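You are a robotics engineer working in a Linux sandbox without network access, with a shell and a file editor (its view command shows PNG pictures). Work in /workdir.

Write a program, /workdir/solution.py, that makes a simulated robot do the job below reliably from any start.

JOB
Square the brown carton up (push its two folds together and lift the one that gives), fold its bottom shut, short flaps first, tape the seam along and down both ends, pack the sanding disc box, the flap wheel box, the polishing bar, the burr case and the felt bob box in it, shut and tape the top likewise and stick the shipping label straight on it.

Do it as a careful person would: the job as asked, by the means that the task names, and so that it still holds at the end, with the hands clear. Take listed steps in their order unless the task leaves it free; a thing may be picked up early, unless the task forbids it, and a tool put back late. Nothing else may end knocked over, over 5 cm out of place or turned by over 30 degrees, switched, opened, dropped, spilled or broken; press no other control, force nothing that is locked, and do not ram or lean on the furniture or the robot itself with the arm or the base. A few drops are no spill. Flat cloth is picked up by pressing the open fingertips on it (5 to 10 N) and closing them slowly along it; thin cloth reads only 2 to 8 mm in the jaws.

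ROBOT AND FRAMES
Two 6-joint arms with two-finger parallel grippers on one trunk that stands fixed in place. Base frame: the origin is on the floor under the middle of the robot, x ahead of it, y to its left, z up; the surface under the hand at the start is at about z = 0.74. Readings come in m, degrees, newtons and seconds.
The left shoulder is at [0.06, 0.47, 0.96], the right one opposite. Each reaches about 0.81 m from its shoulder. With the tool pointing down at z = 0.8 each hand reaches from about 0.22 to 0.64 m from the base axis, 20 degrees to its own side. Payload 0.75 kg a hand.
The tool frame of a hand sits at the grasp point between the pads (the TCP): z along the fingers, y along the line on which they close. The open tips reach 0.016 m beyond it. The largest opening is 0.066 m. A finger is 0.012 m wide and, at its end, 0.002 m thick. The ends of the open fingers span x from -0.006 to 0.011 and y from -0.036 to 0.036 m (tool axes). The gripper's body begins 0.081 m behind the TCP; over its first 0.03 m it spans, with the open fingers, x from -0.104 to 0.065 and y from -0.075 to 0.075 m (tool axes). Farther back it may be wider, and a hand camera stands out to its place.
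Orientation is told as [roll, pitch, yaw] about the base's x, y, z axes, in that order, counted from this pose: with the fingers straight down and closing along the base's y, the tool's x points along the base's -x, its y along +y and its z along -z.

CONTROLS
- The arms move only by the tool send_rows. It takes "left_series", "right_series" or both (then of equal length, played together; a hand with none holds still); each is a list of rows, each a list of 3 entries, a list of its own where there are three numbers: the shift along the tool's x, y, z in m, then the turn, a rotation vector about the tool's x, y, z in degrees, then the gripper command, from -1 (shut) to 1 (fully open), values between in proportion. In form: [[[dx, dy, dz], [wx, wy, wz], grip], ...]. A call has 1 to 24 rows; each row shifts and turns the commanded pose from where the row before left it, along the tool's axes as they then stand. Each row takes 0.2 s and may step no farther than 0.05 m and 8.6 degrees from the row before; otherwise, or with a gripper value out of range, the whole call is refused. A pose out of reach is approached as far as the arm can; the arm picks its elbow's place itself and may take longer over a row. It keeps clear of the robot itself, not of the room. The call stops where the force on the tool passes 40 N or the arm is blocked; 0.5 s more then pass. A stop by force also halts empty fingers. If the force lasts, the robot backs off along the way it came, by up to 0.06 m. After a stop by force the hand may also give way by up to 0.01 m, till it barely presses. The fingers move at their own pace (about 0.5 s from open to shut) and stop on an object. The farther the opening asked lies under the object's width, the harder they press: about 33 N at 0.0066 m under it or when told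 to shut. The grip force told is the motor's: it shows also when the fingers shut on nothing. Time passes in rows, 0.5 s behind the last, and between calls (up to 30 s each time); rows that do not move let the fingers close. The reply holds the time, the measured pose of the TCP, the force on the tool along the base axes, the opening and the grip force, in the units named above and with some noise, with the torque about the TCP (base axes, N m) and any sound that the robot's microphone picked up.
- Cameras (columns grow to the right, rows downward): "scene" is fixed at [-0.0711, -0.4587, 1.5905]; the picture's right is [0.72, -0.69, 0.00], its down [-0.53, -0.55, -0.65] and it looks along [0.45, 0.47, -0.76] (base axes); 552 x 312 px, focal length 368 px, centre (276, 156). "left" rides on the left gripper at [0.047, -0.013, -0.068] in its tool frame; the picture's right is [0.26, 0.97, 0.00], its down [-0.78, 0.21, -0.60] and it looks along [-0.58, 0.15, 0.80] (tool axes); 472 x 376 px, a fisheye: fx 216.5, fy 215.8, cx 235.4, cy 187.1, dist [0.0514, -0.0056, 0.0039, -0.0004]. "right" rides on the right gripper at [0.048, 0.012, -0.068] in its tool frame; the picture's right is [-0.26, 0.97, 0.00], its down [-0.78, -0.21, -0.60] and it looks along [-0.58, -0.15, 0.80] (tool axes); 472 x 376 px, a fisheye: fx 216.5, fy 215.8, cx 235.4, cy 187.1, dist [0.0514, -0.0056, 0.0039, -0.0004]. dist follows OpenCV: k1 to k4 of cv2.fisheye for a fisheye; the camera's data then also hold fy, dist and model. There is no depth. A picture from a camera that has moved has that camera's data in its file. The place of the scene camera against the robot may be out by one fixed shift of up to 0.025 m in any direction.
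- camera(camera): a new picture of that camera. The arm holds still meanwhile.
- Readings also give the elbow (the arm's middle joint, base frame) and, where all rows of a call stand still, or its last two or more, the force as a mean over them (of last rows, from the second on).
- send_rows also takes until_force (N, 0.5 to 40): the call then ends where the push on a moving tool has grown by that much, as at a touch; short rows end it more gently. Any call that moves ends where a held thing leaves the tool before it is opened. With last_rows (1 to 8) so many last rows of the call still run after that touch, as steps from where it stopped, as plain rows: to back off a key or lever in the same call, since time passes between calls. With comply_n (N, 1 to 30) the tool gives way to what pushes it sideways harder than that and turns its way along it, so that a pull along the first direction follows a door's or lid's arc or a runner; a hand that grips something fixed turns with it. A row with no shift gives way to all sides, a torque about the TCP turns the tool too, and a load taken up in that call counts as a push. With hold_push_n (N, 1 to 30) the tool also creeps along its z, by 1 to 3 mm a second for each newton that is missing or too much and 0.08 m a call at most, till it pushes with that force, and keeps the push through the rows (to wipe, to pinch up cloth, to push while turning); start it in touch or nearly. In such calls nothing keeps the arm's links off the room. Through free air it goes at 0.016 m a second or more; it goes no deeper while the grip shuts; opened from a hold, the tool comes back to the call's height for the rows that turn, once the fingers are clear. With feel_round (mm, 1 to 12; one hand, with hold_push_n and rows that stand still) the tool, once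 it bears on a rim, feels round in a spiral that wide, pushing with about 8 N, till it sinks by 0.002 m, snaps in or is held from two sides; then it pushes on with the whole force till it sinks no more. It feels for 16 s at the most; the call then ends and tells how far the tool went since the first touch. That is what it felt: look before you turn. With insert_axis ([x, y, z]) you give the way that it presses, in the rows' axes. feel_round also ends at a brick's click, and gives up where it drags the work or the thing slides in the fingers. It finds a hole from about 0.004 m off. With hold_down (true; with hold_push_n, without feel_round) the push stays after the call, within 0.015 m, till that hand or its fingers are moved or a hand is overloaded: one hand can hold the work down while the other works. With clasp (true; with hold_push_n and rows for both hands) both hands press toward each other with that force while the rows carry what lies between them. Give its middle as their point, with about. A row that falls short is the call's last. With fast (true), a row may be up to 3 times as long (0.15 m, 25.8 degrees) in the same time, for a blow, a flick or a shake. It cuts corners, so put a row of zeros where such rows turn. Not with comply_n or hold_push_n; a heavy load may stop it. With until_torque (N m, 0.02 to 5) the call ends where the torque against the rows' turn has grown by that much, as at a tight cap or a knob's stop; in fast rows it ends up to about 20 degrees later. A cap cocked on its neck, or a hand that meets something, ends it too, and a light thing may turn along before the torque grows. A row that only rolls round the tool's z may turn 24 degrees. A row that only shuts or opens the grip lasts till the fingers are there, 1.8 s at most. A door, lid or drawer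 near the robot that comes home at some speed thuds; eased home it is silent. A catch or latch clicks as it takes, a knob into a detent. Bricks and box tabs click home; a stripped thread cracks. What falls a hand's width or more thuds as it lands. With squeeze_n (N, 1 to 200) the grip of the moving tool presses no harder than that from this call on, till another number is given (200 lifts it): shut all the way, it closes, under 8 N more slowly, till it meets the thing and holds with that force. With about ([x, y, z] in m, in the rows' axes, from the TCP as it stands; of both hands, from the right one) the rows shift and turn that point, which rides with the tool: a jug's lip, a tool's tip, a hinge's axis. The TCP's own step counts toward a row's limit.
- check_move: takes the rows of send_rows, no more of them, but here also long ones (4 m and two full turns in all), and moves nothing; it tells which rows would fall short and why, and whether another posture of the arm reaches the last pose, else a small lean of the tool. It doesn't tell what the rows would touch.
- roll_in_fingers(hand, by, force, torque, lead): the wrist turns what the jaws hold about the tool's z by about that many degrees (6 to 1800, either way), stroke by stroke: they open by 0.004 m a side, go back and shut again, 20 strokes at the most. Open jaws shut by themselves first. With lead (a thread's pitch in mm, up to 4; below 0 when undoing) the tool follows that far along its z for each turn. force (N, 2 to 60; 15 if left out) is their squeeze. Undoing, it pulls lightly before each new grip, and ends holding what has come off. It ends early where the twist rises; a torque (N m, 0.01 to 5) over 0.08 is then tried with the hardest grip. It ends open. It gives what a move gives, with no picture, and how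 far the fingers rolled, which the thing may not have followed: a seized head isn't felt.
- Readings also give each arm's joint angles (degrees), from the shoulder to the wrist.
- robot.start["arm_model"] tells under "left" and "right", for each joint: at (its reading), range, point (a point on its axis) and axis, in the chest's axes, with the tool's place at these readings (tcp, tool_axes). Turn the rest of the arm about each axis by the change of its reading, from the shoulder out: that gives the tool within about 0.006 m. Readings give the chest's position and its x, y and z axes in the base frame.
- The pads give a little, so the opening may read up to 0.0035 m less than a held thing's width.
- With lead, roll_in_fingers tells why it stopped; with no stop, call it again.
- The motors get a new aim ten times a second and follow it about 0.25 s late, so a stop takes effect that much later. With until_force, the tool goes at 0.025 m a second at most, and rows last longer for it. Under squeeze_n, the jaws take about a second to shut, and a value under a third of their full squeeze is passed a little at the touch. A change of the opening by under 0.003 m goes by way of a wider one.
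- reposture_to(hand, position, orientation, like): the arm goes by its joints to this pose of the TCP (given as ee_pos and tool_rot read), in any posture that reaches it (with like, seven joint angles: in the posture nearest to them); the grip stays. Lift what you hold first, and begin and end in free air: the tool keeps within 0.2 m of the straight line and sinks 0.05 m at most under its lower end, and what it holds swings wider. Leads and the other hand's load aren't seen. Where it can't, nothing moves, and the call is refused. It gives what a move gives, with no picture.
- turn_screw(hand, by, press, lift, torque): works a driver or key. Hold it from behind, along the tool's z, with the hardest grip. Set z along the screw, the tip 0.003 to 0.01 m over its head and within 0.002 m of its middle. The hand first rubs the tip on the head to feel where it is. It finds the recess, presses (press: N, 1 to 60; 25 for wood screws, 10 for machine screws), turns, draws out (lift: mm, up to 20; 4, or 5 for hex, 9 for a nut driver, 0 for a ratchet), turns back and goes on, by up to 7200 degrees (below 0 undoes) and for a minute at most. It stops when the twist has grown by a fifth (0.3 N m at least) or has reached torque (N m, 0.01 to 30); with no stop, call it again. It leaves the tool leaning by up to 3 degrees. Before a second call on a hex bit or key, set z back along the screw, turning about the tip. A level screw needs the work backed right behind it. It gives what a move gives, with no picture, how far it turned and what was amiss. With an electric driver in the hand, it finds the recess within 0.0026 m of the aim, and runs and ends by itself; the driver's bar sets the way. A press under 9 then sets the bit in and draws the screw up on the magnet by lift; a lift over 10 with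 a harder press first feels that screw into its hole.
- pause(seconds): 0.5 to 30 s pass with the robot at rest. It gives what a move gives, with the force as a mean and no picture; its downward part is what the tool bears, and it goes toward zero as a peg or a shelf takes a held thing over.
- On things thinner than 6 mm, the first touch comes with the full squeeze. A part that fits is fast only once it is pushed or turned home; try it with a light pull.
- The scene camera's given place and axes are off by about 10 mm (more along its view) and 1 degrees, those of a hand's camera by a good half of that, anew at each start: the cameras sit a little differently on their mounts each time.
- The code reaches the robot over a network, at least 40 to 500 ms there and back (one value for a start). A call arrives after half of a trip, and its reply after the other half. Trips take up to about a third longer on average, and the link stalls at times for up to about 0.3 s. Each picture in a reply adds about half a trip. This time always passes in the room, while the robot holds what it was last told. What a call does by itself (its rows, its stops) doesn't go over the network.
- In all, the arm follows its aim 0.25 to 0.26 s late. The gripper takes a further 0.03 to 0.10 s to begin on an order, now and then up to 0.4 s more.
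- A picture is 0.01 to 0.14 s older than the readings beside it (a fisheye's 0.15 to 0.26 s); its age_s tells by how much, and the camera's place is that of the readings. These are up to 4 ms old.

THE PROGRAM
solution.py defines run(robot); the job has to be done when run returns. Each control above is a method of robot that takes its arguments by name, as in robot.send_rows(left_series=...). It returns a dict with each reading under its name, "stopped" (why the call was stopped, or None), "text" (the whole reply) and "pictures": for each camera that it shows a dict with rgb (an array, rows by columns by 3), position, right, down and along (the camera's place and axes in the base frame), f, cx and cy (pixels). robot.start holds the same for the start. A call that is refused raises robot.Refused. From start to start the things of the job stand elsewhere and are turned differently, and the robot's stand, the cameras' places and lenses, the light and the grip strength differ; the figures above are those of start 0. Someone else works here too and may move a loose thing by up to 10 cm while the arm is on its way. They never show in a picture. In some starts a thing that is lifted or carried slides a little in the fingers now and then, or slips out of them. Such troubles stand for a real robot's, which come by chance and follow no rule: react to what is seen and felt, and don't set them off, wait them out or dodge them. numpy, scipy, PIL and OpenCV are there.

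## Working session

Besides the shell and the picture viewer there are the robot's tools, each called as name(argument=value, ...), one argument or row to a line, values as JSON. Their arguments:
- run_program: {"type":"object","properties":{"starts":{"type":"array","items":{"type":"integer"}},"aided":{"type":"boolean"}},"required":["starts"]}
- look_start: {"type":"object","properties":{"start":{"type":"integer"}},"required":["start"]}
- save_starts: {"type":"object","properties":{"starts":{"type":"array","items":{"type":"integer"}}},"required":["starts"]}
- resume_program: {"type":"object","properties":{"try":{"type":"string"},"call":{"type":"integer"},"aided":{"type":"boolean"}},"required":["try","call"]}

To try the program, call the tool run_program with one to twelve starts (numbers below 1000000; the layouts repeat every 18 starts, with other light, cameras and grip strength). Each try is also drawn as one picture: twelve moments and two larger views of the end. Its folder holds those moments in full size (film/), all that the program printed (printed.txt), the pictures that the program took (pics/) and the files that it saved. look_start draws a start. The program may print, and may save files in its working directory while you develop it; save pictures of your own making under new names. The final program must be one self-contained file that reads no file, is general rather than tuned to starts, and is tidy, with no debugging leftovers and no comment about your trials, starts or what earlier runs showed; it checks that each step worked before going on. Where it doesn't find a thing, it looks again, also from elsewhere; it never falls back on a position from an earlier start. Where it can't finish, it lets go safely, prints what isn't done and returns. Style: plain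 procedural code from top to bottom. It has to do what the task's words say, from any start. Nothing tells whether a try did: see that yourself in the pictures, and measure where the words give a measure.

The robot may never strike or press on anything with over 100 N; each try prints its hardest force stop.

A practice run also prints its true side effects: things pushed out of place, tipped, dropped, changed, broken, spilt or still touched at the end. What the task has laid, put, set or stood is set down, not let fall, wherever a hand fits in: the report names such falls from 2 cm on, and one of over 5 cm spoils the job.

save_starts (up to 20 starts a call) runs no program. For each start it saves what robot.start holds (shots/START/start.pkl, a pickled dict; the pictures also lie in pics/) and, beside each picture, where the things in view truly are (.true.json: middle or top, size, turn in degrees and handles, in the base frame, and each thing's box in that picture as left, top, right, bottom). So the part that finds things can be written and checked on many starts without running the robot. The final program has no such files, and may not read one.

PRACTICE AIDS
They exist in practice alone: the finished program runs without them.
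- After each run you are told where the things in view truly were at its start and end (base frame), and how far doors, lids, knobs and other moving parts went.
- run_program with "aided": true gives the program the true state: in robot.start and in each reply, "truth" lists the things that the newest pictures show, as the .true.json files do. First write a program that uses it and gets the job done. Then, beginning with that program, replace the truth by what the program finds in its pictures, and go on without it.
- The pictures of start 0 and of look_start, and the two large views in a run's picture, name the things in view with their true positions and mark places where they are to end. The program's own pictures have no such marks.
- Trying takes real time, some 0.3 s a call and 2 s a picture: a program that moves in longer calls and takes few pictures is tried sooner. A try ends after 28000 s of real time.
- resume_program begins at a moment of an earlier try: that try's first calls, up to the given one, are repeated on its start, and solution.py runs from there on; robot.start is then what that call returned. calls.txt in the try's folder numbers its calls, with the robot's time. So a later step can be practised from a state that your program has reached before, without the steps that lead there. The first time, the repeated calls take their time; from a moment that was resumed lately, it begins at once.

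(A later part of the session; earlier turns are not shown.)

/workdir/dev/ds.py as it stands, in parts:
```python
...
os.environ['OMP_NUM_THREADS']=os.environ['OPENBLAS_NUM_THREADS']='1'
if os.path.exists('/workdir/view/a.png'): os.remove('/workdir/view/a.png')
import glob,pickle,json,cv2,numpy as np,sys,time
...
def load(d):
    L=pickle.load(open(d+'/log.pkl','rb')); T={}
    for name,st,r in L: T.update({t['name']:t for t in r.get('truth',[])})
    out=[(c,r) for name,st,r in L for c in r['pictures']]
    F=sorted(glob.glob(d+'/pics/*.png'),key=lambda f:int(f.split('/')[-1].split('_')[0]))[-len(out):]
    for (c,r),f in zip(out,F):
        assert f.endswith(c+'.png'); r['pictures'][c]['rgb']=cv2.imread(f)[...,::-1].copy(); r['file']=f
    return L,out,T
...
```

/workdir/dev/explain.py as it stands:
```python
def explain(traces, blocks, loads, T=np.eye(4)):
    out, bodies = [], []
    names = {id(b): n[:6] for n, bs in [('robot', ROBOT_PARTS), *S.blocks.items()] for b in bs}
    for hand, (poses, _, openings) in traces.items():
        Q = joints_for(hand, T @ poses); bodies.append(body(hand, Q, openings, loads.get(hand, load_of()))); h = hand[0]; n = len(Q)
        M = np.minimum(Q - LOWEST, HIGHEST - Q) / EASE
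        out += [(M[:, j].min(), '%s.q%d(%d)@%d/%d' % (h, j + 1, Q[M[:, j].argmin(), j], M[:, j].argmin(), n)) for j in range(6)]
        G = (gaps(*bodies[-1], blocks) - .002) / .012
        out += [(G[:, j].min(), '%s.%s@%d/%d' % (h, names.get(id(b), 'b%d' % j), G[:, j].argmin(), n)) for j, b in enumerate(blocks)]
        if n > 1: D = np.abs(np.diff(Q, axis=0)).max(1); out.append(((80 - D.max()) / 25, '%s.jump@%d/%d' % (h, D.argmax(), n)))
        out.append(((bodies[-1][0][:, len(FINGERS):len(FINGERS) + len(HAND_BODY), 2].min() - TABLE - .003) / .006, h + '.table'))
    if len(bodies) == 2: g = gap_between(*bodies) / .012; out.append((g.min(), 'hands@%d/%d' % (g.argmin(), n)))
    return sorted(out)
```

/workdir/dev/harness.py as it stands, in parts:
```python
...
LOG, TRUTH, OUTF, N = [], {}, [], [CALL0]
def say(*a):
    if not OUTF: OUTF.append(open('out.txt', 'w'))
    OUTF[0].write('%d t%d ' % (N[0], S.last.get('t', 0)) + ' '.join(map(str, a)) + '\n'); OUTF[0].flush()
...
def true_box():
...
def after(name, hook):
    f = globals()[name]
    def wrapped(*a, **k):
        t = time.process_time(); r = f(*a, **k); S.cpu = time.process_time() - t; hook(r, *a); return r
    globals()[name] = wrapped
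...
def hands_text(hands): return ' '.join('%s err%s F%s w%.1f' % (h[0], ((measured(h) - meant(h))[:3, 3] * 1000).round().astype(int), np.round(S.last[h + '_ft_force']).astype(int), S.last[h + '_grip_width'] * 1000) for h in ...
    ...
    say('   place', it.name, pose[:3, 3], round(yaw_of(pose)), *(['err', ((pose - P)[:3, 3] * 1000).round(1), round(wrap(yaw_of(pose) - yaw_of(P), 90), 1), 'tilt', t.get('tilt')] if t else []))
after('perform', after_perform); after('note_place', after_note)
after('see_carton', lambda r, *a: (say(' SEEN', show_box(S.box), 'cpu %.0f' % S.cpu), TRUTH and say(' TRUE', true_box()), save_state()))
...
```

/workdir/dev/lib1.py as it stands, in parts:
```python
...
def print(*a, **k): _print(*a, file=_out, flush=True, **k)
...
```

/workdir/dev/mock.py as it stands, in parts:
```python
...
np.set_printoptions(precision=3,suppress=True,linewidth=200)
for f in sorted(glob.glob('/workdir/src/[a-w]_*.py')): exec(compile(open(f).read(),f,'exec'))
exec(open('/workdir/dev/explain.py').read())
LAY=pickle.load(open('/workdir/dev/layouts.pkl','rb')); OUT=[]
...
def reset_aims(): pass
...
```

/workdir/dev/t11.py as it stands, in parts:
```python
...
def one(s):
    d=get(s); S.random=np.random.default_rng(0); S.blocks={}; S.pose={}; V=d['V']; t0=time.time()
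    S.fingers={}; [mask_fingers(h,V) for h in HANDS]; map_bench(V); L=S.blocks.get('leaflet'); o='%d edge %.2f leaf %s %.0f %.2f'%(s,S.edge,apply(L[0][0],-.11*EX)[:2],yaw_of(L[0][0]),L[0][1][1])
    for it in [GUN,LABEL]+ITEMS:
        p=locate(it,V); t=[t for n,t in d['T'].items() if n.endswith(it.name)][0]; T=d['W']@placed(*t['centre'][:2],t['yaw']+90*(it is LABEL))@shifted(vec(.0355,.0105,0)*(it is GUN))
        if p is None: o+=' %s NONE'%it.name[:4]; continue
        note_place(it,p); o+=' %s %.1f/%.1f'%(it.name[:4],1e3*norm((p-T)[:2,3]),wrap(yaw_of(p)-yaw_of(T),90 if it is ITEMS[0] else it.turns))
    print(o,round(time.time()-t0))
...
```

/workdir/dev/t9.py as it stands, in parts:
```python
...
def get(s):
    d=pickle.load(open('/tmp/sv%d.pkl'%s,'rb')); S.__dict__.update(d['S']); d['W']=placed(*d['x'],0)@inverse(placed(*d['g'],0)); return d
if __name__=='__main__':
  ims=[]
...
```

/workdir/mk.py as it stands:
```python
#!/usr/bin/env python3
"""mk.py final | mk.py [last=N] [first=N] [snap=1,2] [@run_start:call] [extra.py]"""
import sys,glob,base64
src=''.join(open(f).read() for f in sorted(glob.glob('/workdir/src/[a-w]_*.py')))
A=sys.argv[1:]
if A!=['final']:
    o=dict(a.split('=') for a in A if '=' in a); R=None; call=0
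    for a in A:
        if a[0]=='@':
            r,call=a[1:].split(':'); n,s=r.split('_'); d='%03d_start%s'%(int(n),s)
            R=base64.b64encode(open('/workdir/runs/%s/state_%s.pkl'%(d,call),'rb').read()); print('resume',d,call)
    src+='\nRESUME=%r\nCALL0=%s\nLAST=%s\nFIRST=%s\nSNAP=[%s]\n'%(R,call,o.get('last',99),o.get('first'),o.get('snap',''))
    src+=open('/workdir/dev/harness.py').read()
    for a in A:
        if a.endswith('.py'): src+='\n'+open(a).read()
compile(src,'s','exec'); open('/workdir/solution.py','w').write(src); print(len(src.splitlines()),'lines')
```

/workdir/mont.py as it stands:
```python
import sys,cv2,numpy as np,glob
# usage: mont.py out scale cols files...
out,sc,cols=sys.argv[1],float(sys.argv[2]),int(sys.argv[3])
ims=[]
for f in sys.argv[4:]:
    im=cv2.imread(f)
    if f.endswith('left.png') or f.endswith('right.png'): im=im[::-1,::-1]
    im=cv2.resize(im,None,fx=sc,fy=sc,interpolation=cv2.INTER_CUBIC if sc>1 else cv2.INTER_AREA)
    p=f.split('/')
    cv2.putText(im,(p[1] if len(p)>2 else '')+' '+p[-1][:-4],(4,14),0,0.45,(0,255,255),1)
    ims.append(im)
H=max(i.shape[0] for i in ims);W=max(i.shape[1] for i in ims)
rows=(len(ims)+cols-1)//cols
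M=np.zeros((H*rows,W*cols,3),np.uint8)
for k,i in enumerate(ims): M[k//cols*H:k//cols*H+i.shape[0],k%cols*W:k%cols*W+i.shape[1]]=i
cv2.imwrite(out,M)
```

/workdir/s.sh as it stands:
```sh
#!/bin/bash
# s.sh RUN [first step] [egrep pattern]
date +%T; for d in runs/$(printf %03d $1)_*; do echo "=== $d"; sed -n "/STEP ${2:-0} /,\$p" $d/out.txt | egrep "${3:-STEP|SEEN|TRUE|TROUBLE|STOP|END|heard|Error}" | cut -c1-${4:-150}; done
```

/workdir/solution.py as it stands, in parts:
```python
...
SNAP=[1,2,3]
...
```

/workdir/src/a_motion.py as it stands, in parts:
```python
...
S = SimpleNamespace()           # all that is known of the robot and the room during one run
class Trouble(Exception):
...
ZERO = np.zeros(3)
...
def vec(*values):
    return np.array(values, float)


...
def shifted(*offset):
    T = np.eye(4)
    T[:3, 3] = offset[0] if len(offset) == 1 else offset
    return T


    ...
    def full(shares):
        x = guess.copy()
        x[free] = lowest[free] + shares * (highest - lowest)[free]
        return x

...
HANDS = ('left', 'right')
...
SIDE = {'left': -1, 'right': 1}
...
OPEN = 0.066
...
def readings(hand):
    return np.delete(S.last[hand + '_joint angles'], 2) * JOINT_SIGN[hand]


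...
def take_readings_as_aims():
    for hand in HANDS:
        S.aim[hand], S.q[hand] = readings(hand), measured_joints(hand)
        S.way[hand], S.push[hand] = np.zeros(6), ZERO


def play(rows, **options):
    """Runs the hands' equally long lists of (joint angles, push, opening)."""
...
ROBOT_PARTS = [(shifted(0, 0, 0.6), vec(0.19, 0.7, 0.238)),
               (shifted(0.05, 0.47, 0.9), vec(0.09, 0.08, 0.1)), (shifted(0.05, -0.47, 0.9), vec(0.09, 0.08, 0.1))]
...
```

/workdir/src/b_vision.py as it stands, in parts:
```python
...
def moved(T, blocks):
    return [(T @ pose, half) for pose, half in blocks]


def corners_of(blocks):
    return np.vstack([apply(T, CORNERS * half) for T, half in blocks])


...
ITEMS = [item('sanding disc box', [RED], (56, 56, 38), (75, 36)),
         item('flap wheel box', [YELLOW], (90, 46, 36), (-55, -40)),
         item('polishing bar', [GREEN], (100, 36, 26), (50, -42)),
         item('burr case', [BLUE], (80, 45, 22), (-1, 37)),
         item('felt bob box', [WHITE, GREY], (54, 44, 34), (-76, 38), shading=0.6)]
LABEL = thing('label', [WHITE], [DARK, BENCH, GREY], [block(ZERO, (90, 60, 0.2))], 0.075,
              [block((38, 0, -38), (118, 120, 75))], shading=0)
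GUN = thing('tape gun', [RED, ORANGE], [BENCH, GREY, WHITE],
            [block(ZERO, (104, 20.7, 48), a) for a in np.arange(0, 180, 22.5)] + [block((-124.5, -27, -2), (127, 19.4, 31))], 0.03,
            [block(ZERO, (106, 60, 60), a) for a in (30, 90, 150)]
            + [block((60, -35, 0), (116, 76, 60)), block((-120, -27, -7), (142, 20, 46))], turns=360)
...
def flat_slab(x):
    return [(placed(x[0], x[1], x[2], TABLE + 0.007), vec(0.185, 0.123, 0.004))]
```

```bash
cd /workdir && cat > dev/lay.py <<'EOF'
import sys; sys.argv=['x']; __name__='m'
exec(open('/workdir/dev/mock.py').read())
def poly(im,b,c,th=1):
    p=corners_of([b])[:,:2]; p=np.c_[(0.62-p[:,1])*270,(0.85-p[:,0])*270].astype(np.int32); h=cv2.convexHull(p)
    cv2.fillConvexPoly(im,h,c) if th<0 else cv2.polylines(im,[h],True,c,th)
ims=[]
for s in range(18):
    L=LAY[s]; im=np.full((200,320,3),255,'u1')
    poly(im,(shifted(L['edge']+.5,0,0),vec(.5,1,1)),(240,220,200),-1)
    for b in ROBOT_PARTS+L['leaflet']: poly(im,b,(120,120,120),-1)
    poly(im,flat_slab(L['flat'])[0],(60,120,170),-1)
    for it,c in zip([GUN,LABEL]+ITEMS,[(0,140,255),(0,0,0),(0,0,255),(0,220,220),(0,200,0),(255,0,0),(255,255,255)]):
        for b in moved(L[it.name],it.hull): poly(im,b,c,-1)
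    cv2.putText(im,str(s),(4,16),0,.6,(0,0,0),2); im[:,0]=0; im[0]=0; ims.append(im)
    print(s,'edge %.2f'%L['edge'],'flat',L['flat'].round(2),'gun',L[GUN.name][:2,3].round(2),'label',L['label'][:2,3].round(2),'leaf',(L['leaflet'][0][0][:2,3]-[.095,0]).round(2))
cv2.imwrite('/workdir/view/a.png',np.vstack([np.hstack((ims+[ims[0]*0]*2)[i:i+4]) for i in range(0,20,4)]))
EOF
python dev/lay.py; for s in 0 13; do sed -n '/STEP 2/,$p' runs/046_start$s/out.txt | head -12 | cut -c1-190; done
```

```text
0 edge 0.31 flat [  0.43  -0.   -77.84] gun [ 0.63 -0.21] label [0.57 0.32] leaf [0.77 0.05]
1 edge 0.31 flat [  0.5    0.02 -90.  ] gun [ 0.55 -0.25] label [0.62 0.34] leaf [0.8  0.01]
2 edge 0.31 flat [  0.5    0.02 -90.  ] gun [ 0.55 -0.25] label [0.62 0.34] leaf [0.8  0.03]
3 edge 0.21 flat [  0.34  -0.02 -73.03] gun [ 0.51 -0.21] label [0.55 0.39] leaf [ 0.67 -0.01]
4 edge 0.26 flat [  0.36  -0.01 -88.76] gun [ 0.59 -0.18] label [0.6  0.43] leaf [0.77 0.05]
5 edge 0.18 flat [  0.33   0.05 -79.72] gun [ 0.46 -0.18] label [0.48 0.36] leaf [ 0.64 -0.01]
6 edge 0.22 flat [   0.34    0.07 -100.89] gun [ 0.54 -0.2 ] label [0.58 0.29] leaf [ 0.72 -0.04]
7 edge 0.21 flat [  0.31  -0.   -88.13] gun [ 0.52 -0.24] label [0.55 0.32] leaf [ 0.68 -0.01]
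8 edge 0.31 flat [  0.47  -0.01 -90.31] gun [ 0.64 -0.27] label [0.65 0.29] leaf [0.8  0.04]
9 edge 0.22 flat [   0.41    0.09 -116.98] gun [ 0.49 -0.14] label [0.52 0.49] leaf [0.66 0.09]
10 edge 0.17 flat [  0.34   0.02 -90.  ] gun [ 0.4  -0.25] label [0.47 0.34] leaf [0.65 0.01]
11 edge 0.22 flat [  0.4    0.02 -90.  ] gun [ 0.45 -0.25] label [0.52 0.34] leaf [0.7  0.03]
12 edge 0.22 flat [  0.44   0.13 -54.68] gun [ 0.56 -0.2 ] label [0.6  0.33] leaf [0.68 0.  ]
13 edge 0.18 flat [  0.34   0.08 -90.  ] gun [ 0.4 -0.2] label [0.47 0.4 ] leaf [0.64 0.07]
14 edge 0.17 flat [  0.34   0.02 -90.  ] gun [ 0.43 -0.25] label [0.47 0.34] leaf [0.63 0.02]
15 edge 0.16 flat [   0.34    0.09 -116.57] gun [ 0.39 -0.19] label [0.55 0.38] leaf [0.62 0.06]
16 edge 0.16 flat [  0.4    0.04 -75.89] gun [ 0.42 -0.22] label [0.39 0.33] leaf [0.62 0.  ]
17 edge 0.23 flat [   0.37   -0.07 -119.48] gun [ 0.54 -0.23] label [0.55 0.3 ] leaf [0.69 0.03]
87 t232 STEP 2 turning it bottom up
89 t250    move_carton l err[-1 -1 -1] F[-3  3  2] w49.9 r err[0 1 0] F[-1 -2  3] w49.9 | 
91 t261    move_carton l err[-1 -1  0] F[ 1  0 -3] w49.9 r err[ 0 -3 -3] F[ 0  0 -2] w49.9 | (360.5 119.5 864) yaw -114.8 tilt 90 wall 98.7 b[0 0 0 0] t[0 0 0? 0?]
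95 t266    agreement 0.97 1.41
95 t266  SEEN (357.6 120.6) yaw -115.3 wall 98 up[ 2  5 -1  1] low[1 0 1 1] roll 0 cpu 4
95 t266  TRUE (360.5 119.5 864) yaw -114.8 tilt 90 wall 98.7 b[0 0 0 0] t[0 0? 0? 1]
95 t266 STEP 3 folding the short bottom flaps
96 t266 STOP stopped in row 10 (left hand): the arm was blocked; the commanded pose is now the measured one t: 280.3 left_ee_pos: [0.2563, 0.2324, 1.2922] left_tool_rot: [-37.7, -70.7, -17.3
96 t280 TROUBLE an arm was stopped on its way ['work', 'carry_out', 'go_to_start', 'travel', 'play']
97 t282    back_off l err[-2 -1 -3] F[-3 -1 -6] w49.9 | (360.5 119.5 864) yaw -114.8 tilt 90 wall 98.7 b[0 0 0 0] t[0 0? 0? 1]
98 t285    back_off r err[3 0 2] F[-1  0 -3] w49.9 | (360.5 119.5 864) yaw -114.8 tilt 90 wall 98.7 b[0 0 0 0] t[0 0? 0? 1]
103 t290    agreement 0.95 0.63
97 t274 STEP 2 turning it bottom up
99 t290    move_carton l err[-1  1 -2] F[0 0 2] w50.0 r err[-1 -1  1] F[-1 -4  2] w49.9 | 
101 t300    move_carton l err[ 1 -2  0] F[ 6 -2 -3] w50.0 r err[-1 -3 -8] F[ 5  5 -1] w49.9 | (312.5 100.5 818) yaw -98.6 tilt 0 wall 82.6 b[1 0 0 0?] t[0 0 1 0?]
105 t306    agreement 0.97 1.14
105 t306  SEEN (313.7 104.7) yaw -98.3 wall 83 up[2 0 1 4] low[1 1 1 0] roll 90 cpu 3
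105 t306  TRUE (312.5 100.5 818) yaw -98.6 tilt 0 wall 82.6 b[1 0 0 0?] t[0 0 1 0?]
108 t325    move_carton l err[1 0 2] F[-3  2  4] w50.0 r err[-1 -1 -1] F[-1 -4  2] w49.9 | 
108 t325 TROUBLE the left arm cannot go straight to where it is needed ['work_until', 'move_carton', 'work', 'carry_out', 'perform']
109 t328    back_off l err[ 1 -2 -1] F[ 4 -2 -4] w50.0 | (312.5 100.5 818) yaw -98.6 tilt 0 wall 82.6 b[1 0 0 1?] t[0 0 1 0?]
110 t330    back_off r err[0 0 0] F[ 1  2 -3] w49.9 | (312.5 100.5 818) yaw -98.6 tilt 0 wall 82.6 b[1 0 0 1?] t[0 0 1 0?]
116 t343    agreement 0.98 1.02
116 t343  SEEN (314.0 104.8) yaw -98.6 wall 83 up[2 0 0 4] low[1 1 1 0] roll 90 cpu 4
```

View /workdir/view/a.png

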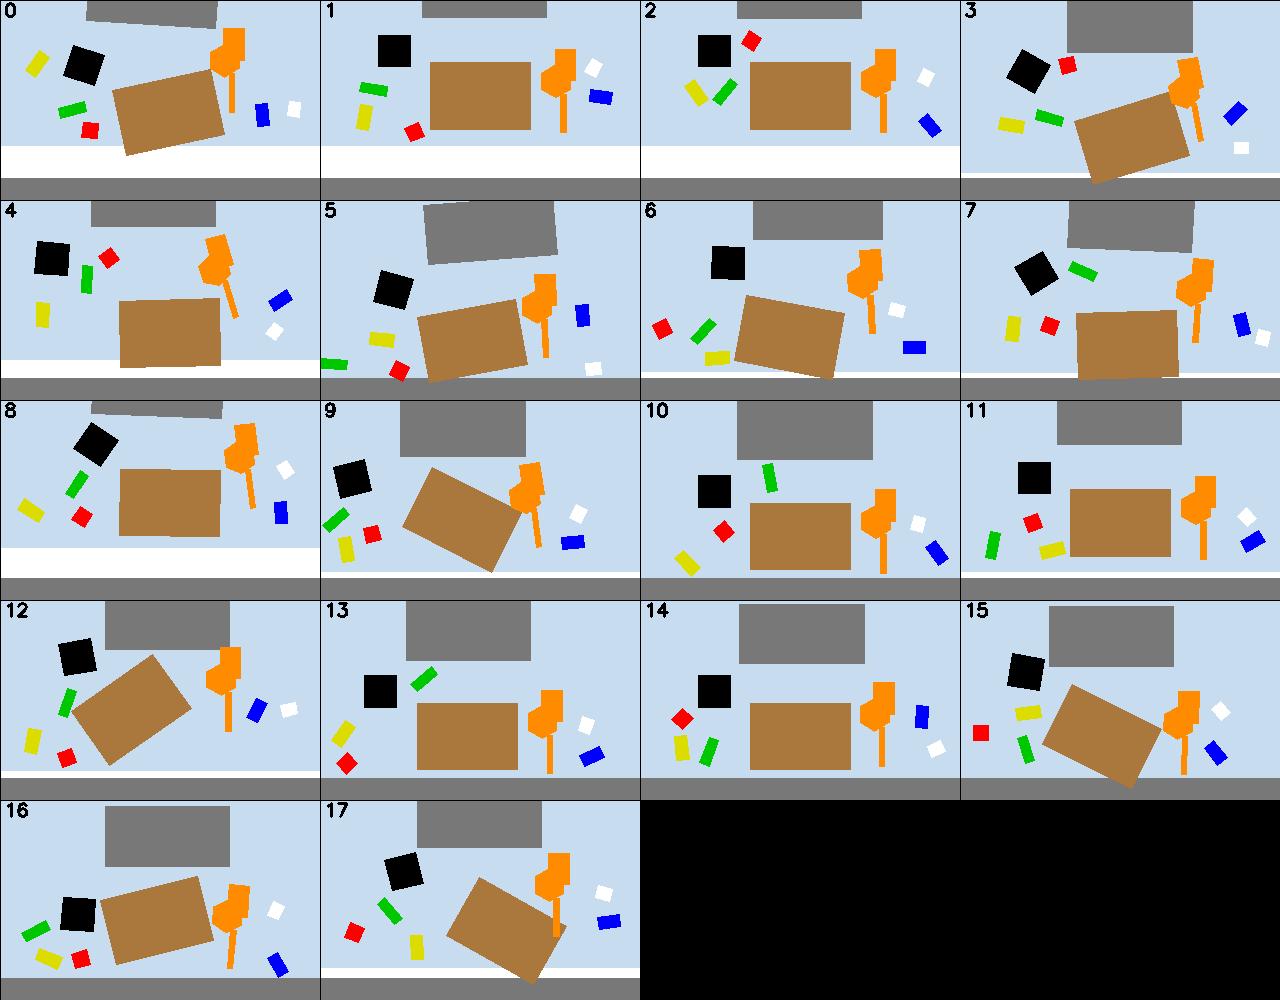

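```bash
cd /workdir && python -c "
import pickle,numpy as np
np.set_printoptions(precision=0,suppress=True,linewidth=200)
L=pickle.load(open('runs/046_start0/log.pkl','rb'))
for n,st,r in L:
    if st['call'] in (93,96,117,118) and 'left_joint angles' in r:
      print(st['call'],n,*[(st['aim'][h],np.delete(r[h+'_joint angles'],2)*sg) for h,sg in(('left',np.array([-1,1,1,-1,1,-1])),('right',1))],r['left_ee_pos'],r['right_ee_pos'])
"
cat > dev/x2.py <<'EOF'
def experiment():
    reset_aims(); rng = np.random.default_rng(int(S.last['left_ee_pos'][0] * 1e4))
    for k in range(14):
        goal = {h: vec(SIDE[h] * rng.uniform(-10, 25), rng.uniform(-25, 0), rng.uniform(70, 100), rng.uniform(-120, 120), (-1) ** (k + 1) * rng.uniform(15, 80), rng.uniform(-150, 150)) for h in HANDS}
        n = int(max(np.abs(goal[h] - S.q[h]).max() for h in HANDS) / 10) + 3; t = S.last['t']
        try: play({h: [(q, ZERO, OPEN) for q in np.linspace(S.q[h], goal[h], n)[1:]] for h in HANDS})
        except Trouble: pass
        say(n, round(S.last['t'] - t, 1), *[(goal[h].round(), (readings(h) - goal[h]).round(1)) for h in HANDS])
        if max(np.abs(readings(h) - goal[h]).max() for h in HANDS) > 5: take_readings_as_aims()
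EOF
./mk.py dev/x2.py
```

```text
93 send_rows (array([-46., -33., 126.,  -3.,  51.,   2.]), array([-45., -32., 126.,  -4.,  51.,   3.])) (array([61.,  3., 90., -0., 50., -4.]), array([61.,  5., 90., -0., 50., -4.])) [0.2693, 0.2451, 1.0635] [0.3037, -0.0363, 1.0641]
96 send_rows (array([-12., -14.,  68., -46.,  67., 101.]), array([-40., -42., 108., -24.,  42.,  10.])) (array([ 42., -22., 123.,  90.,  45., -79.]), array([ 66.,  -3.,  94.,  29.,  46., -23.])) [0.2563, 0.2324, 1.2922] [0.1935, -0.0011, 1.1332]
117 reposture_to (array([ -4.,  17.,  86., -58.,  98., 116.]), array([ -4.,  19.,  86., -58.,  98., 116.])) (array([  62.,   10.,  119.,  168.,    9., -173.]), array([  62.,   10.,  119.,  167.,    9., -173.])) [0.4365, 0.2749, 1.05] [0.2944, -0.0096, 0.9551]
118 send_rows (array([-50., -49., 109.,  -5.,  44.,  29.]), array([-42., -41., 105.,  -5.,  50.,  37.])) (array([ 58.,  -9., 101.,   2.,  52., -16.]), array([ 55., -11., 105.,  18.,  50., -35.])) [0.2722, 0.2564, 1.2746] [0.2584, -0.0988, 1.0857]
1767 lines
```

run_program(
  starts=[2],
  aided=true,
)

```text
start 2: the program ran to its end; ended at 121 s after 28 calls; force stops 1, the hardest at 42 N; side effects: none; picture: runs/047_start2/film.png
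truly, at the start (base frame, m): sanding disc box middle [0.699, 0.207, 0.759], turned -122.0 degrees; brown carton inside top [0.453, 0.1, 0.818], turned -90.0 degrees; flap wheel box middle [0.505, 0.411, 0.758], turned -146.0 degrees; polishing bar middle [0.509, 0.304, 0.753], turned -40.0 degrees; burr case middle [0.384, -0.454, 0.751], turned 40.0 degrees; felt bob box middle [0.563, -0.44, 0.757], turned -24.0 degrees; shipping label middle [0.623, 0.345, 0.815], turned -90.0 degrees; brown carton back bottom flap middle [0.409, -0.05, 0.751], turned to 0.0 degrees (shut 90.0, open 0.0); brown carton left bottom flap middle [0.413, 0.135, 0.748], turned to 0.0 degrees (shut 90.0, open 0.0); brown carton left wall middle [0.495, 0.135, 0.748], turned to 2.0 degrees (shut 90.0, open 0.0); brown carton front bottom flap middle [0.409, 0.1, 0.742], turned to 0.0 degrees (shut 90.0, open 0.0); brown carton back wall middle [0.495, -0.05, 0.751], turned to 178.0 degrees (shut 90.0, open 0.0); brown carton left top flap middle [0.577, 0.135, 0.748], turned to 0.0 degrees (shut 90.0, open 0.0); label feeder middle [0.661, 0.345, 0.777], turned -90.0 degrees; brown carton front top flap middle [0.581, 0.1, 0.742], turned to 0.0 degrees (shut 90.0, open 0.0); brown carton back top flap middle [0.581, -0.05, 0.751], turned to 0.0 degrees (shut 90.0, open 0.0)
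truly, at the end (base frame, m): sanding disc box middle [0.699, 0.207, 0.759], turned -122.0 degrees; brown carton inside top [0.453, 0.1, 0.818], turned -90.0 degrees; flap wheel box middle [0.505, 0.411, 0.758], turned -146.0 degrees; polishing bar middle [0.509, 0.304, 0.753], turned -40.0 degrees; burr case middle [0.384, -0.454, 0.751], turned 40.0 degrees; felt bob box middle [0.563, -0.44, 0.757], turned -24.0 degrees; shipping label middle [0.623, 0.345, 0.815], turned -90.0 degrees; label feeder middle [0.661, 0.345, 0.777], turned -90.0 degrees
truly, parts that move: brown carton back bottom flap turns from 90 (shut) to 0 (open) degrees: 0 at the start, 0 to 0 on the way, 0 at the end; brown carton left bottom flap turns from 90 (shut) to 0 (open) degrees: 0 at the start, 0 to 0 on the way, 0 at the end; brown carton left wall turns from 90 (shut) to 0 (open) degrees: 2 at the start, 2 to 2 on the way, 2 at the end; brown carton front bottom flap turns from 90 (shut) to 0 (open) degrees: 0 at the start, 0 to 0 on the way, 0 at the end; brown carton back wall turns from 90 (shut) to 0 (open) degrees: 178 at the start, 178 to 178 on the way, 178 at the end; brown carton left top flap turns from 90 (shut) to 0 (open) degrees: 0 at the start, 0 to 0 on the way, 0 at the end; brown carton front top flap turns from 90 (shut) to 0 (open) degrees: 0 at the start, 0 to 0 on the way, 0 at the end; brown carton back top flap turns from 90 (shut) to 0 (open) degrees: 0 at the start, 0 to 0 on the way, 0 at the end
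ok
```

```bash
cd /workdir && sed 's/array//g; s/  */ /g' runs/047*/out.txt | cut -c1-230
```

```text
4 t11 19 9.4 (([-12., -14., 86., -53., -78., 19.]), ([-0. , -0.6, 0.2, -0.3, 0. , -0.3])) (([ 8., -9., 88., 114., -33., 57.]), ([ 0. , -0.5, 0.1, -0.2, 0.1, -0. ]))
5 t16 13 5.6 (([-11., -12., 88., -46., 19., 71.]), ([ 0.2, -0.2, 0.2, 0.7, -0. , -0.3])) (([ -7., -4., 96., 106., 76., 78.]), ([-0.1, -0.2, 0. , -0.5, -0.2, 0.3]))
7 t26 22 10.0 (([ -6., -19., 91., 90., -18., 22.]), ([ 0.2, -0.5, 0.2, 0.1, -0. , 0. ])) (([ 12., -9., 94., -91., -67., 76.]), ([-0.2, -0.6, 0.2, -0.1, 0.1, -0.3]))
9 t35 17 8.3 (([-14., -22., 88., -9., 51., 27.]), ([ 0.1, -0.4, -0.3, -0.1, 0.4, 0.4])) (([ 7., -4., 94., 49., 57., 1.]), ([-0.2, -0.3, -0.5, 0.1, 0.1, -0.4]))
11 t40 STOP stopped in row 4 (left hand): the force on the tool passed its limit at 42 N (the readings are from after the stop); the commanded pose is now the measured one t: 42.2 left_ee_pos: [0.4035, 0.6251, 1.4304] left_tool_ro
11 t42 TROUBLE an arm was stopped on its way ['_run_code', '<module>', 'run', 'experiment', 'play']
11 t42 15 7.1 (([ 7., -18., 89., -90., -65., 74.]), ([-7.9, -0.7, -0.4, 7.3, 10.2, -2.5])) (([ 20., -14., 81., 25., -66., 78.]), ([-1. , 0.1, 0.8, 1.4, 8.7, -4.8]))
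13 t49 15 7.3 (([-13., -2., 82., 46., 56., -41.]), ([ 1.1, -0.2, -0.6, 0. , -0.1, 0.9])) (([ 3., -7., 76., -65., 22., -3.]), ([-0.3, -0.7, 0.3, 2. , 0.2, -1.7]))
15 t59 21 9.5 (([ -5., -3., 74., -107., -37., -106.]), ([ 0.7, -0.6, -0.3, 1. , 0.2, 0.1])) (([ 14., -8., 73., 117., -70., -106.]), ([ 0.1, -0.9, -0.2, -0. , -0.5, -0.1]))
17 t70 25 11.4 (([-12., -20., 97., -82., 18., 118.]), ([ 1. , -0.7, -0. , 0.5, 0.5, 0.5])) (([ 21., -1., 100., 80., 75., -37.]), ([ 0.1, -0.5, 0.5, -0.1, -1. , -0.1]))
18 t75 12 5.1 (([ 3., -17., 83., 5., -62., 139.]), ([ 0.8, -0.4, -0.4, 0.7, 0.3, -0.3])) (([ 11., -1., 87., 36., -17., -61.]), ([ 0.2, -0.3, 0.6, 1.4, -0. , -1.4]))
21 t89 30 14.2 (([ -8., -19., 71., -115., 65., -139.]), ([ 0.6, -0.5, -0.9, 1.4, 0.3, -0.3])) (([ -8., -13., 98., 9., 44., -61.]), ([ 0.1, -1.1, 0.8, -0.6, -0.2, 0.9]))
23 t99 22 10.2 (([-21., -15., 91., -44., -31., 54.]), ([ 1. , -0.6, 0.2, 1.5, 0.1, -0.8])) (([ 5., -22., 82., 95., -23., 56.]), ([ 0.6, -1.1, 0.6, -1.2, -0.9, 0.5]))
25 t108 19 8.8 (([-22., -21., 93., 72., 70., 18.]), ([ 0.8, -0.7, -0.1, 0.5, -0.1, 0.6])) (([ 9., -8., 89., 22., 58., -111.]), ([-0.1, -0.7, 0.8, -0.2, -0.4, 0.6]))
27 t116 16 7.9 (([-21., -7., 97., 110., -62., -95.]), ([ 1.4, -0.7, 0.4, 1.2, -0.2, 0.5])) (([-10., -13., 93., 36., -29., -12.]), ([ 0.1, -0.8, 0.4, 1. , 0.2, -1.2]))
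28 t116 STOP None t: 120.8 left_ee_pos: [0.5791, 0.385, 1.1856] left_tool_rot: [4.7, -73.5, -8.1] left_ft_force: [0.0, -0.1, 1.7] left_ft_torque: [0.0, -0.1, -0.09] left_grip_wid
28 t120 TROUBLE an arm was stopped on its way ['_run_code', '<module>', 'run', 'experiment', 'play']
28 t120 15 4.2 (([-10., -2., 99., -12., 66., 0.]), ([ -3. , -2.6, -0.2, 49. , -50.9, -37.3])) (([ 12., -17., 80., 10., 20., 31.]), ([ -9.2, 1. , 5.9, 26.1, -20.9, -33. ]))
28 t120 END ok cpu 1
```

```bash
cd /workdir && python -c "
import pickle,numpy as np,glob
np.set_printoptions(precision=2,suppress=True,linewidth=200)
R=[]
for f in glob.glob('runs/04[3-6]_*/log.pkl'):
  for n,st,r in pickle.load(open(f,'rb')):
    if 'left_joint angles' in r:
      for h,sg in(('left',np.array([-1,1,1,-1,1,-1])),('right',1)): R.append((h,f[5:16],np.delete(r[h+'_joint angles'],2)*sg,r[h+'_ee_pos']))
for h in ('left','right'):
  seen=set()
  for x in sorted([x for x in R if x[0]==h],key=lambda x:x[2][1]):
    if x[1] not in seen and len(seen)<5: seen.add(x[1]); print(x)
L=pickle.load(open('runs/047_start2/log.pkl','rb'))
for k in (9,10): print({a:b for a,b in L[k][2].items() if a.startswith('left')})
"; ls runs/047_start2/film; python mont.py view/a.png 1 2 $(ls runs/047_start2/film/* | sed -n '4,5p') $(ls runs/046_start0/film/* | sed -n '11,12p')
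```

```text
('left', '046_start13', array([ -74.6,  -44.2,  151.9,   33.7,   28.6, -109. ]), [0.1808, 0.2313, 0.9962])
('left', '044_start13', array([ -75.4,  -44.1,  152. ,   35.4,   29.1, -111.1]), [0.1804, 0.2314, 0.9956])
('left', '046_start0/', array([-40.3, -41.9, 108. , -23.8,  42.2,  10.4]), [0.2563, 0.2324, 1.2922])
('left', '044_start5/', array([ -28.6,  -32.1,  153.6,  -80.2,   34.3, -146.1]), [0.2504, 0.2397, 0.9864])
('left', '043_start5/', array([-18.4, -28.8, 155.3, -83.5,  36.4,  36.6]), [0.2792, 0.2732, 0.967])
('right', '046_start5/', array([  9.1, -30.8, 136.2,   1. ,  63.8,   2.5]), [0.2813, -0.4314, 0.9726])
('right', '043_start4/', array([  47. ,  -28. ,  146.3,   13.8,   32.9, -131.1]), [0.2274, -0.2522, 0.9381])
('right', '043_start7/', array([ 79. , -22.2, 137.1, -39.6,  31.7,  60. ]), [0.1894, -0.1549, 0.9893])
('right', '043_start3/', array([ 84. , -21.6, 147.5, -60.3,  52. , -45.9]), [0.2211, -0.2442, 0.9495])
('right', '044_start0/', array([ 40.6, -20.5, 153.6, 144.7,  23.6, 145.9]), [0.294, -0.2085, 0.9793])
{'left_ee_pos': [0.4108, 0.6259, 1.4456], 'left_tool_rot': [-130.9, -53.4, 177.8], 'left_ft_force': [3.9, -11.8, 6.0], 'left_ft_torque': [0.3, -0.03, -0.25], 'left_grip_width': 0.0628, 'left_grasp_force': 0.1, 'left_joint angles': [-2.2, -18.9, 0.0, 88.5, 77.2, -47.0, -67.9], 'left_elbow': [0.019, 0.468, 1.2632], "left joints allow a turn about the tool's z of": [100.0, -240.0]}
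{'left_ee_pos': [0.4035, 0.6251, 1.4304], 'left_tool_rot': [-121.8, -54.5, 173.8], 'left_ft_force': [-6.9, -13.1, -4.7], 'left_ft_torque': [-0.43, -0.07, 0.6], 'left_grip_width': 0.0659, 'left_grasp_force': 0.1, 'left_joint angles': [1.1, -18.9, 0.0, 88.2, 82.4, -54.6, -71.9], 'left_elbow': [0.0188, 0.471, 1.2629], "left joints allow a turn about the tool's z of": [100.0, -240.0]}
00_0s.png
01_17s.png
02_22s.png
03_41s.png
04_48s.png
05_65s.png
06_70s.png
07_81s.png
08_87s.png
09_105s.png
10_115s.png
11_121s.png
```

View /workdir/view/a.png

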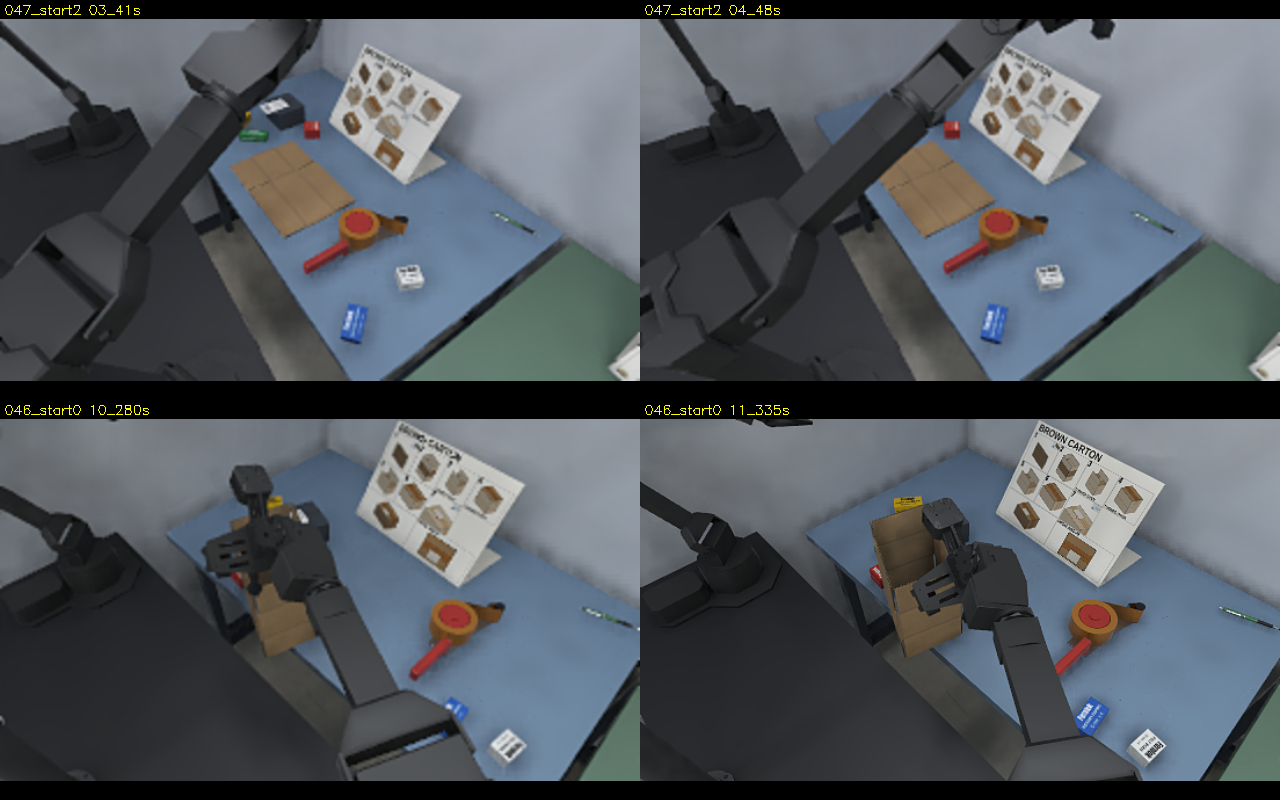

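```bash
cd /workdir
cat > dev/lg.py <<'EOF'
# lg.py run_start first last : per-call hand state + true box
import sys; A=sys.argv[1:]
exec(open('/workdir/dev/ds.py').read().replace("if os.path.exists('/workdir/view/a.png'): os.remove('/workdir/view/a.png')",''))
for f in sorted(glob.glob('/workdir/src/[a-w]_*.py')): exec(compile(open(f).read(),f,'exec'))
CALL0=0; SNAP=[]; H=open('/workdir/dev/harness.py').read(); exec(H[:H.index("after('perform'")])
def rundir(r): n,s=r.split('_'); return '/workdir/runs/%03d_start%s'%(int(n),s)
def state(d,call):
    n=max(c for c in (int(f.split('_')[-1][:-4]) for f in glob.glob(d+'/state_*')) if c<=call)
    vars(S).update(pickle.loads(zlib.decompress(open(d+'/state_%d.pkl'%n,'rb').read()))); return n
if __name__=='__main__':
    d=rundir(A[0]); state(d,int(A[1]))
    for name,st,r in pickle.load(open(d+'/log.pkl','rb')):
        N[0]=st['call']; TRUTH.update({t['name']:dict(t,call=N[0]) for t in r.get('truth',[])})
        if int(A[1])<=N[0]<=int(A[2]) and 't' in r:
            S.last=r; S.q=st['q']; print(N[0],r['t'],[w for w in st['who'] if w not in('wrapped','call','play','perform','work','carry_out')][-1],hands_text(HANDS),'|',true_box(),r.get('heard') or '')
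EOF
python dev/lg.py 46_13 98 101; python dev/lg.py 46_13 117 120;  python dev/lg.py 46_2 90 93; cat dev/t9.py | head -30; cat dev/mklay.py
```

```text
98 289.3 travel l err[-1  0 -2] F[-4  3  1] w50.0 r err[-2  0  0] F[0 1 2] w49.9 | (319.0 25.5 818) yaw -91.7 tilt 0 wall 92.7 b[0 0 0 0?] t[0 0 0 0?] 
99 290.8 move_carton l err[-1  1 -2] F[0 0 2] w50.0 r err[-1 -1  1] F[-1 -4  2] w49.9 | (319.0 25.5 818) yaw -91.7 tilt 0 wall 92.7 b[0 0 0 0?] t[0 0 0 0?] 
100 296.5 move_carton l err[ -2 -39 -50] F[-4  4  2] w50.0 r err[  1  27 -56] F[-5 -6  1] w49.9 | (310.5 92.0 847) yaw -97.7 tilt 15 wall 73.3 b[1 0 0 0?] t[0 0 0 0?] 
101 300.4 move_carton l err[ 1 -2  0] F[ 6 -2 -3] w50.0 r err[-1 -3 -8] F[ 5  5 -1] w49.9 | (312.5 100.5 818) yaw -98.6 tilt 0 wall 82.6 b[1 0 0 0?] t[0 0 1 0?] 
117 358.4 travel l err[-3 -1 -2] F[ 2 -1  2] w50.0 r err[-2 -2 -3] F[0 0 2] w49.9 | (312.5 100.5 818) yaw -98.6 tilt 0 wall 82.6 b[1 0 0 1?] t[0 0 1 0?] 
118 360.0 move_carton l err[0 0 0] F[1 2 2] w50.0 r err[0 2 0] F[-2 -4  2] w49.9 | (312.5 100.5 818) yaw -98.6 tilt 0 wall 82.6 b[1 0 0 1] t[0 0 1 0?] 
119 365.8 move_carton l err[ -4 -13 -36] F[-5  3  1] w50.0 r err[-21  53 -36] F[-5 -5  0] w49.9 | (340.5 57.0 843) yaw -92.9 tilt 13 wall 69.3 b[1 0 0 1] t[0 0 1 0?] 
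120 370.5 move_carton l err[ 0  1 -4] F[ 5 -2 -2] w50.0 r err[ 1 -2 -6] F[ 6  3 -1] w49.9 | (352.5 39.0 817) yaw -88.3 tilt 0 wall 78.5 b[1 0 0 1] t[0 0 1 0?] 
90 257.6 move_carton l err[1 0 1] F[-3  2  2] w49.5 r err[ 0 -1  0] F[-4 -2  2] w49.5 | (416.5 -24.5 818) yaw -84.9 tilt 0 wall 92.7 b[0 0 0 1] t[0 0 0 0?] 
91 263.2 move_carton l err[ -2 -32 -54] F[-5  8  1] w49.5 r err[  6  25 -54] F[-7 -9  1] w49.9 | (407.5 25.0 881) yaw -91.7 tilt 85 wall 89.8 b[0 0 0 1?] t[0 0 0 0?] 
92 267.0 move_carton l err[-1 -1 -4] F[ 7 -2 -2] w49.5 r err[ 0  1 -2] F[ 7  2 -3] w49.5 | (406.5 28.5 864) yaw -92.9 tilt 90 wall 90.6 b[0 0 0 1] t[0 0 0 0?] 
from ds import *
globals().update(lib('a_motion','b_vision','c_survey'))
def get(s):
    d=pickle.load(open('/tmp/sv%d.pkl'%s,'rb')); S.__dict__.update(d['S']); d['W']=placed(*d['x'],0)@inverse(placed(*d['g'],0)); return d
if __name__=='__main__':
  ims=[]
  for s in(2,6):
    d=get(s); g=d['T']['red tape gun']; G=d['W']@placed(*g['centre'][:2],g['yaw'],.77)@shifted(.1405,-.0505,0)
    if s==2: print([(n,t.get('centre'),t.get('size'),t.get('yaw')) for n,t in d['T'].items() if 'carton' not in n])
    hub=apply(G,vec(-.14,.045,0.01)); V=sorted(d['V'],key=lambda v:-np.isin(v.kind,[ORANGE]).sum())[:6]
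    for v in V:
        z=unit(hub-v.pose[:3,3]); x=unit(cross(z,UP)); y=cross(z,x); a,b=np.meshgrid(np.linspace(-.17,.17,480),np.linspace(-.12,.12,340))
        px=project(v,hub+a[...,None]*x+b[...,None]*y).astype('f4'); ims.append(np.clip(cv2.remap(v.rgb,px,None,cv2.INTER_CUBIC),0,255).astype('u1')[...,::-1])
  sheet(ims,3)
from t9 import *
LAY={}
for s in range(18):
    T={}
    for n in glob.glob('../shots/*'):
        if int(n.split('/')[-1])%18==s:
            for f in glob.glob(n+'/pics/*.true.json'): T.update({t['name']:t for t in json.load(open(f))['things']})
    if s<12:
        d=get(s); S.blocks={}; map_bench(d['V']); T=d['T']; L=dict(edge=S.edge,leaflet=S.blocks['leaflet'],flat=d['g'])
    else:
        x,y={12:(.68,.0),13:(.64,.07),14:(.63,.02),15:(.62,.06),16:(.62,.0),17:(.69,.03)}[s]
        L=dict(edge=x-.46,leaflet=[(placed(x+.095,y,0),vec(.11,.23,.275))])
        try: L['flat']=flat_truth(T)
        except KeyError: L['flat']=vec(*{15:(.35,.07,-115),16:(.43,.04,-75)}[s])
    for it in [GUN,LABEL]+ITEMS:
        t=[t for n,t in T.items() if n.endswith(it.name)]
        t=t[0] if t else dict(centre={12:(.52,-.21),14:(.39,-.26),17:(.5,-.24)}[s],yaw=0)
        L[it.name]=placed(*t['centre'][:2],t['yaw']+90*(it is LABEL),it.level)@shifted(vec(.0355,.0105,0)*(it is GUN))
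    LAY[s]=L
pickle.dump(LAY,open('layouts.pkl','wb'))
```

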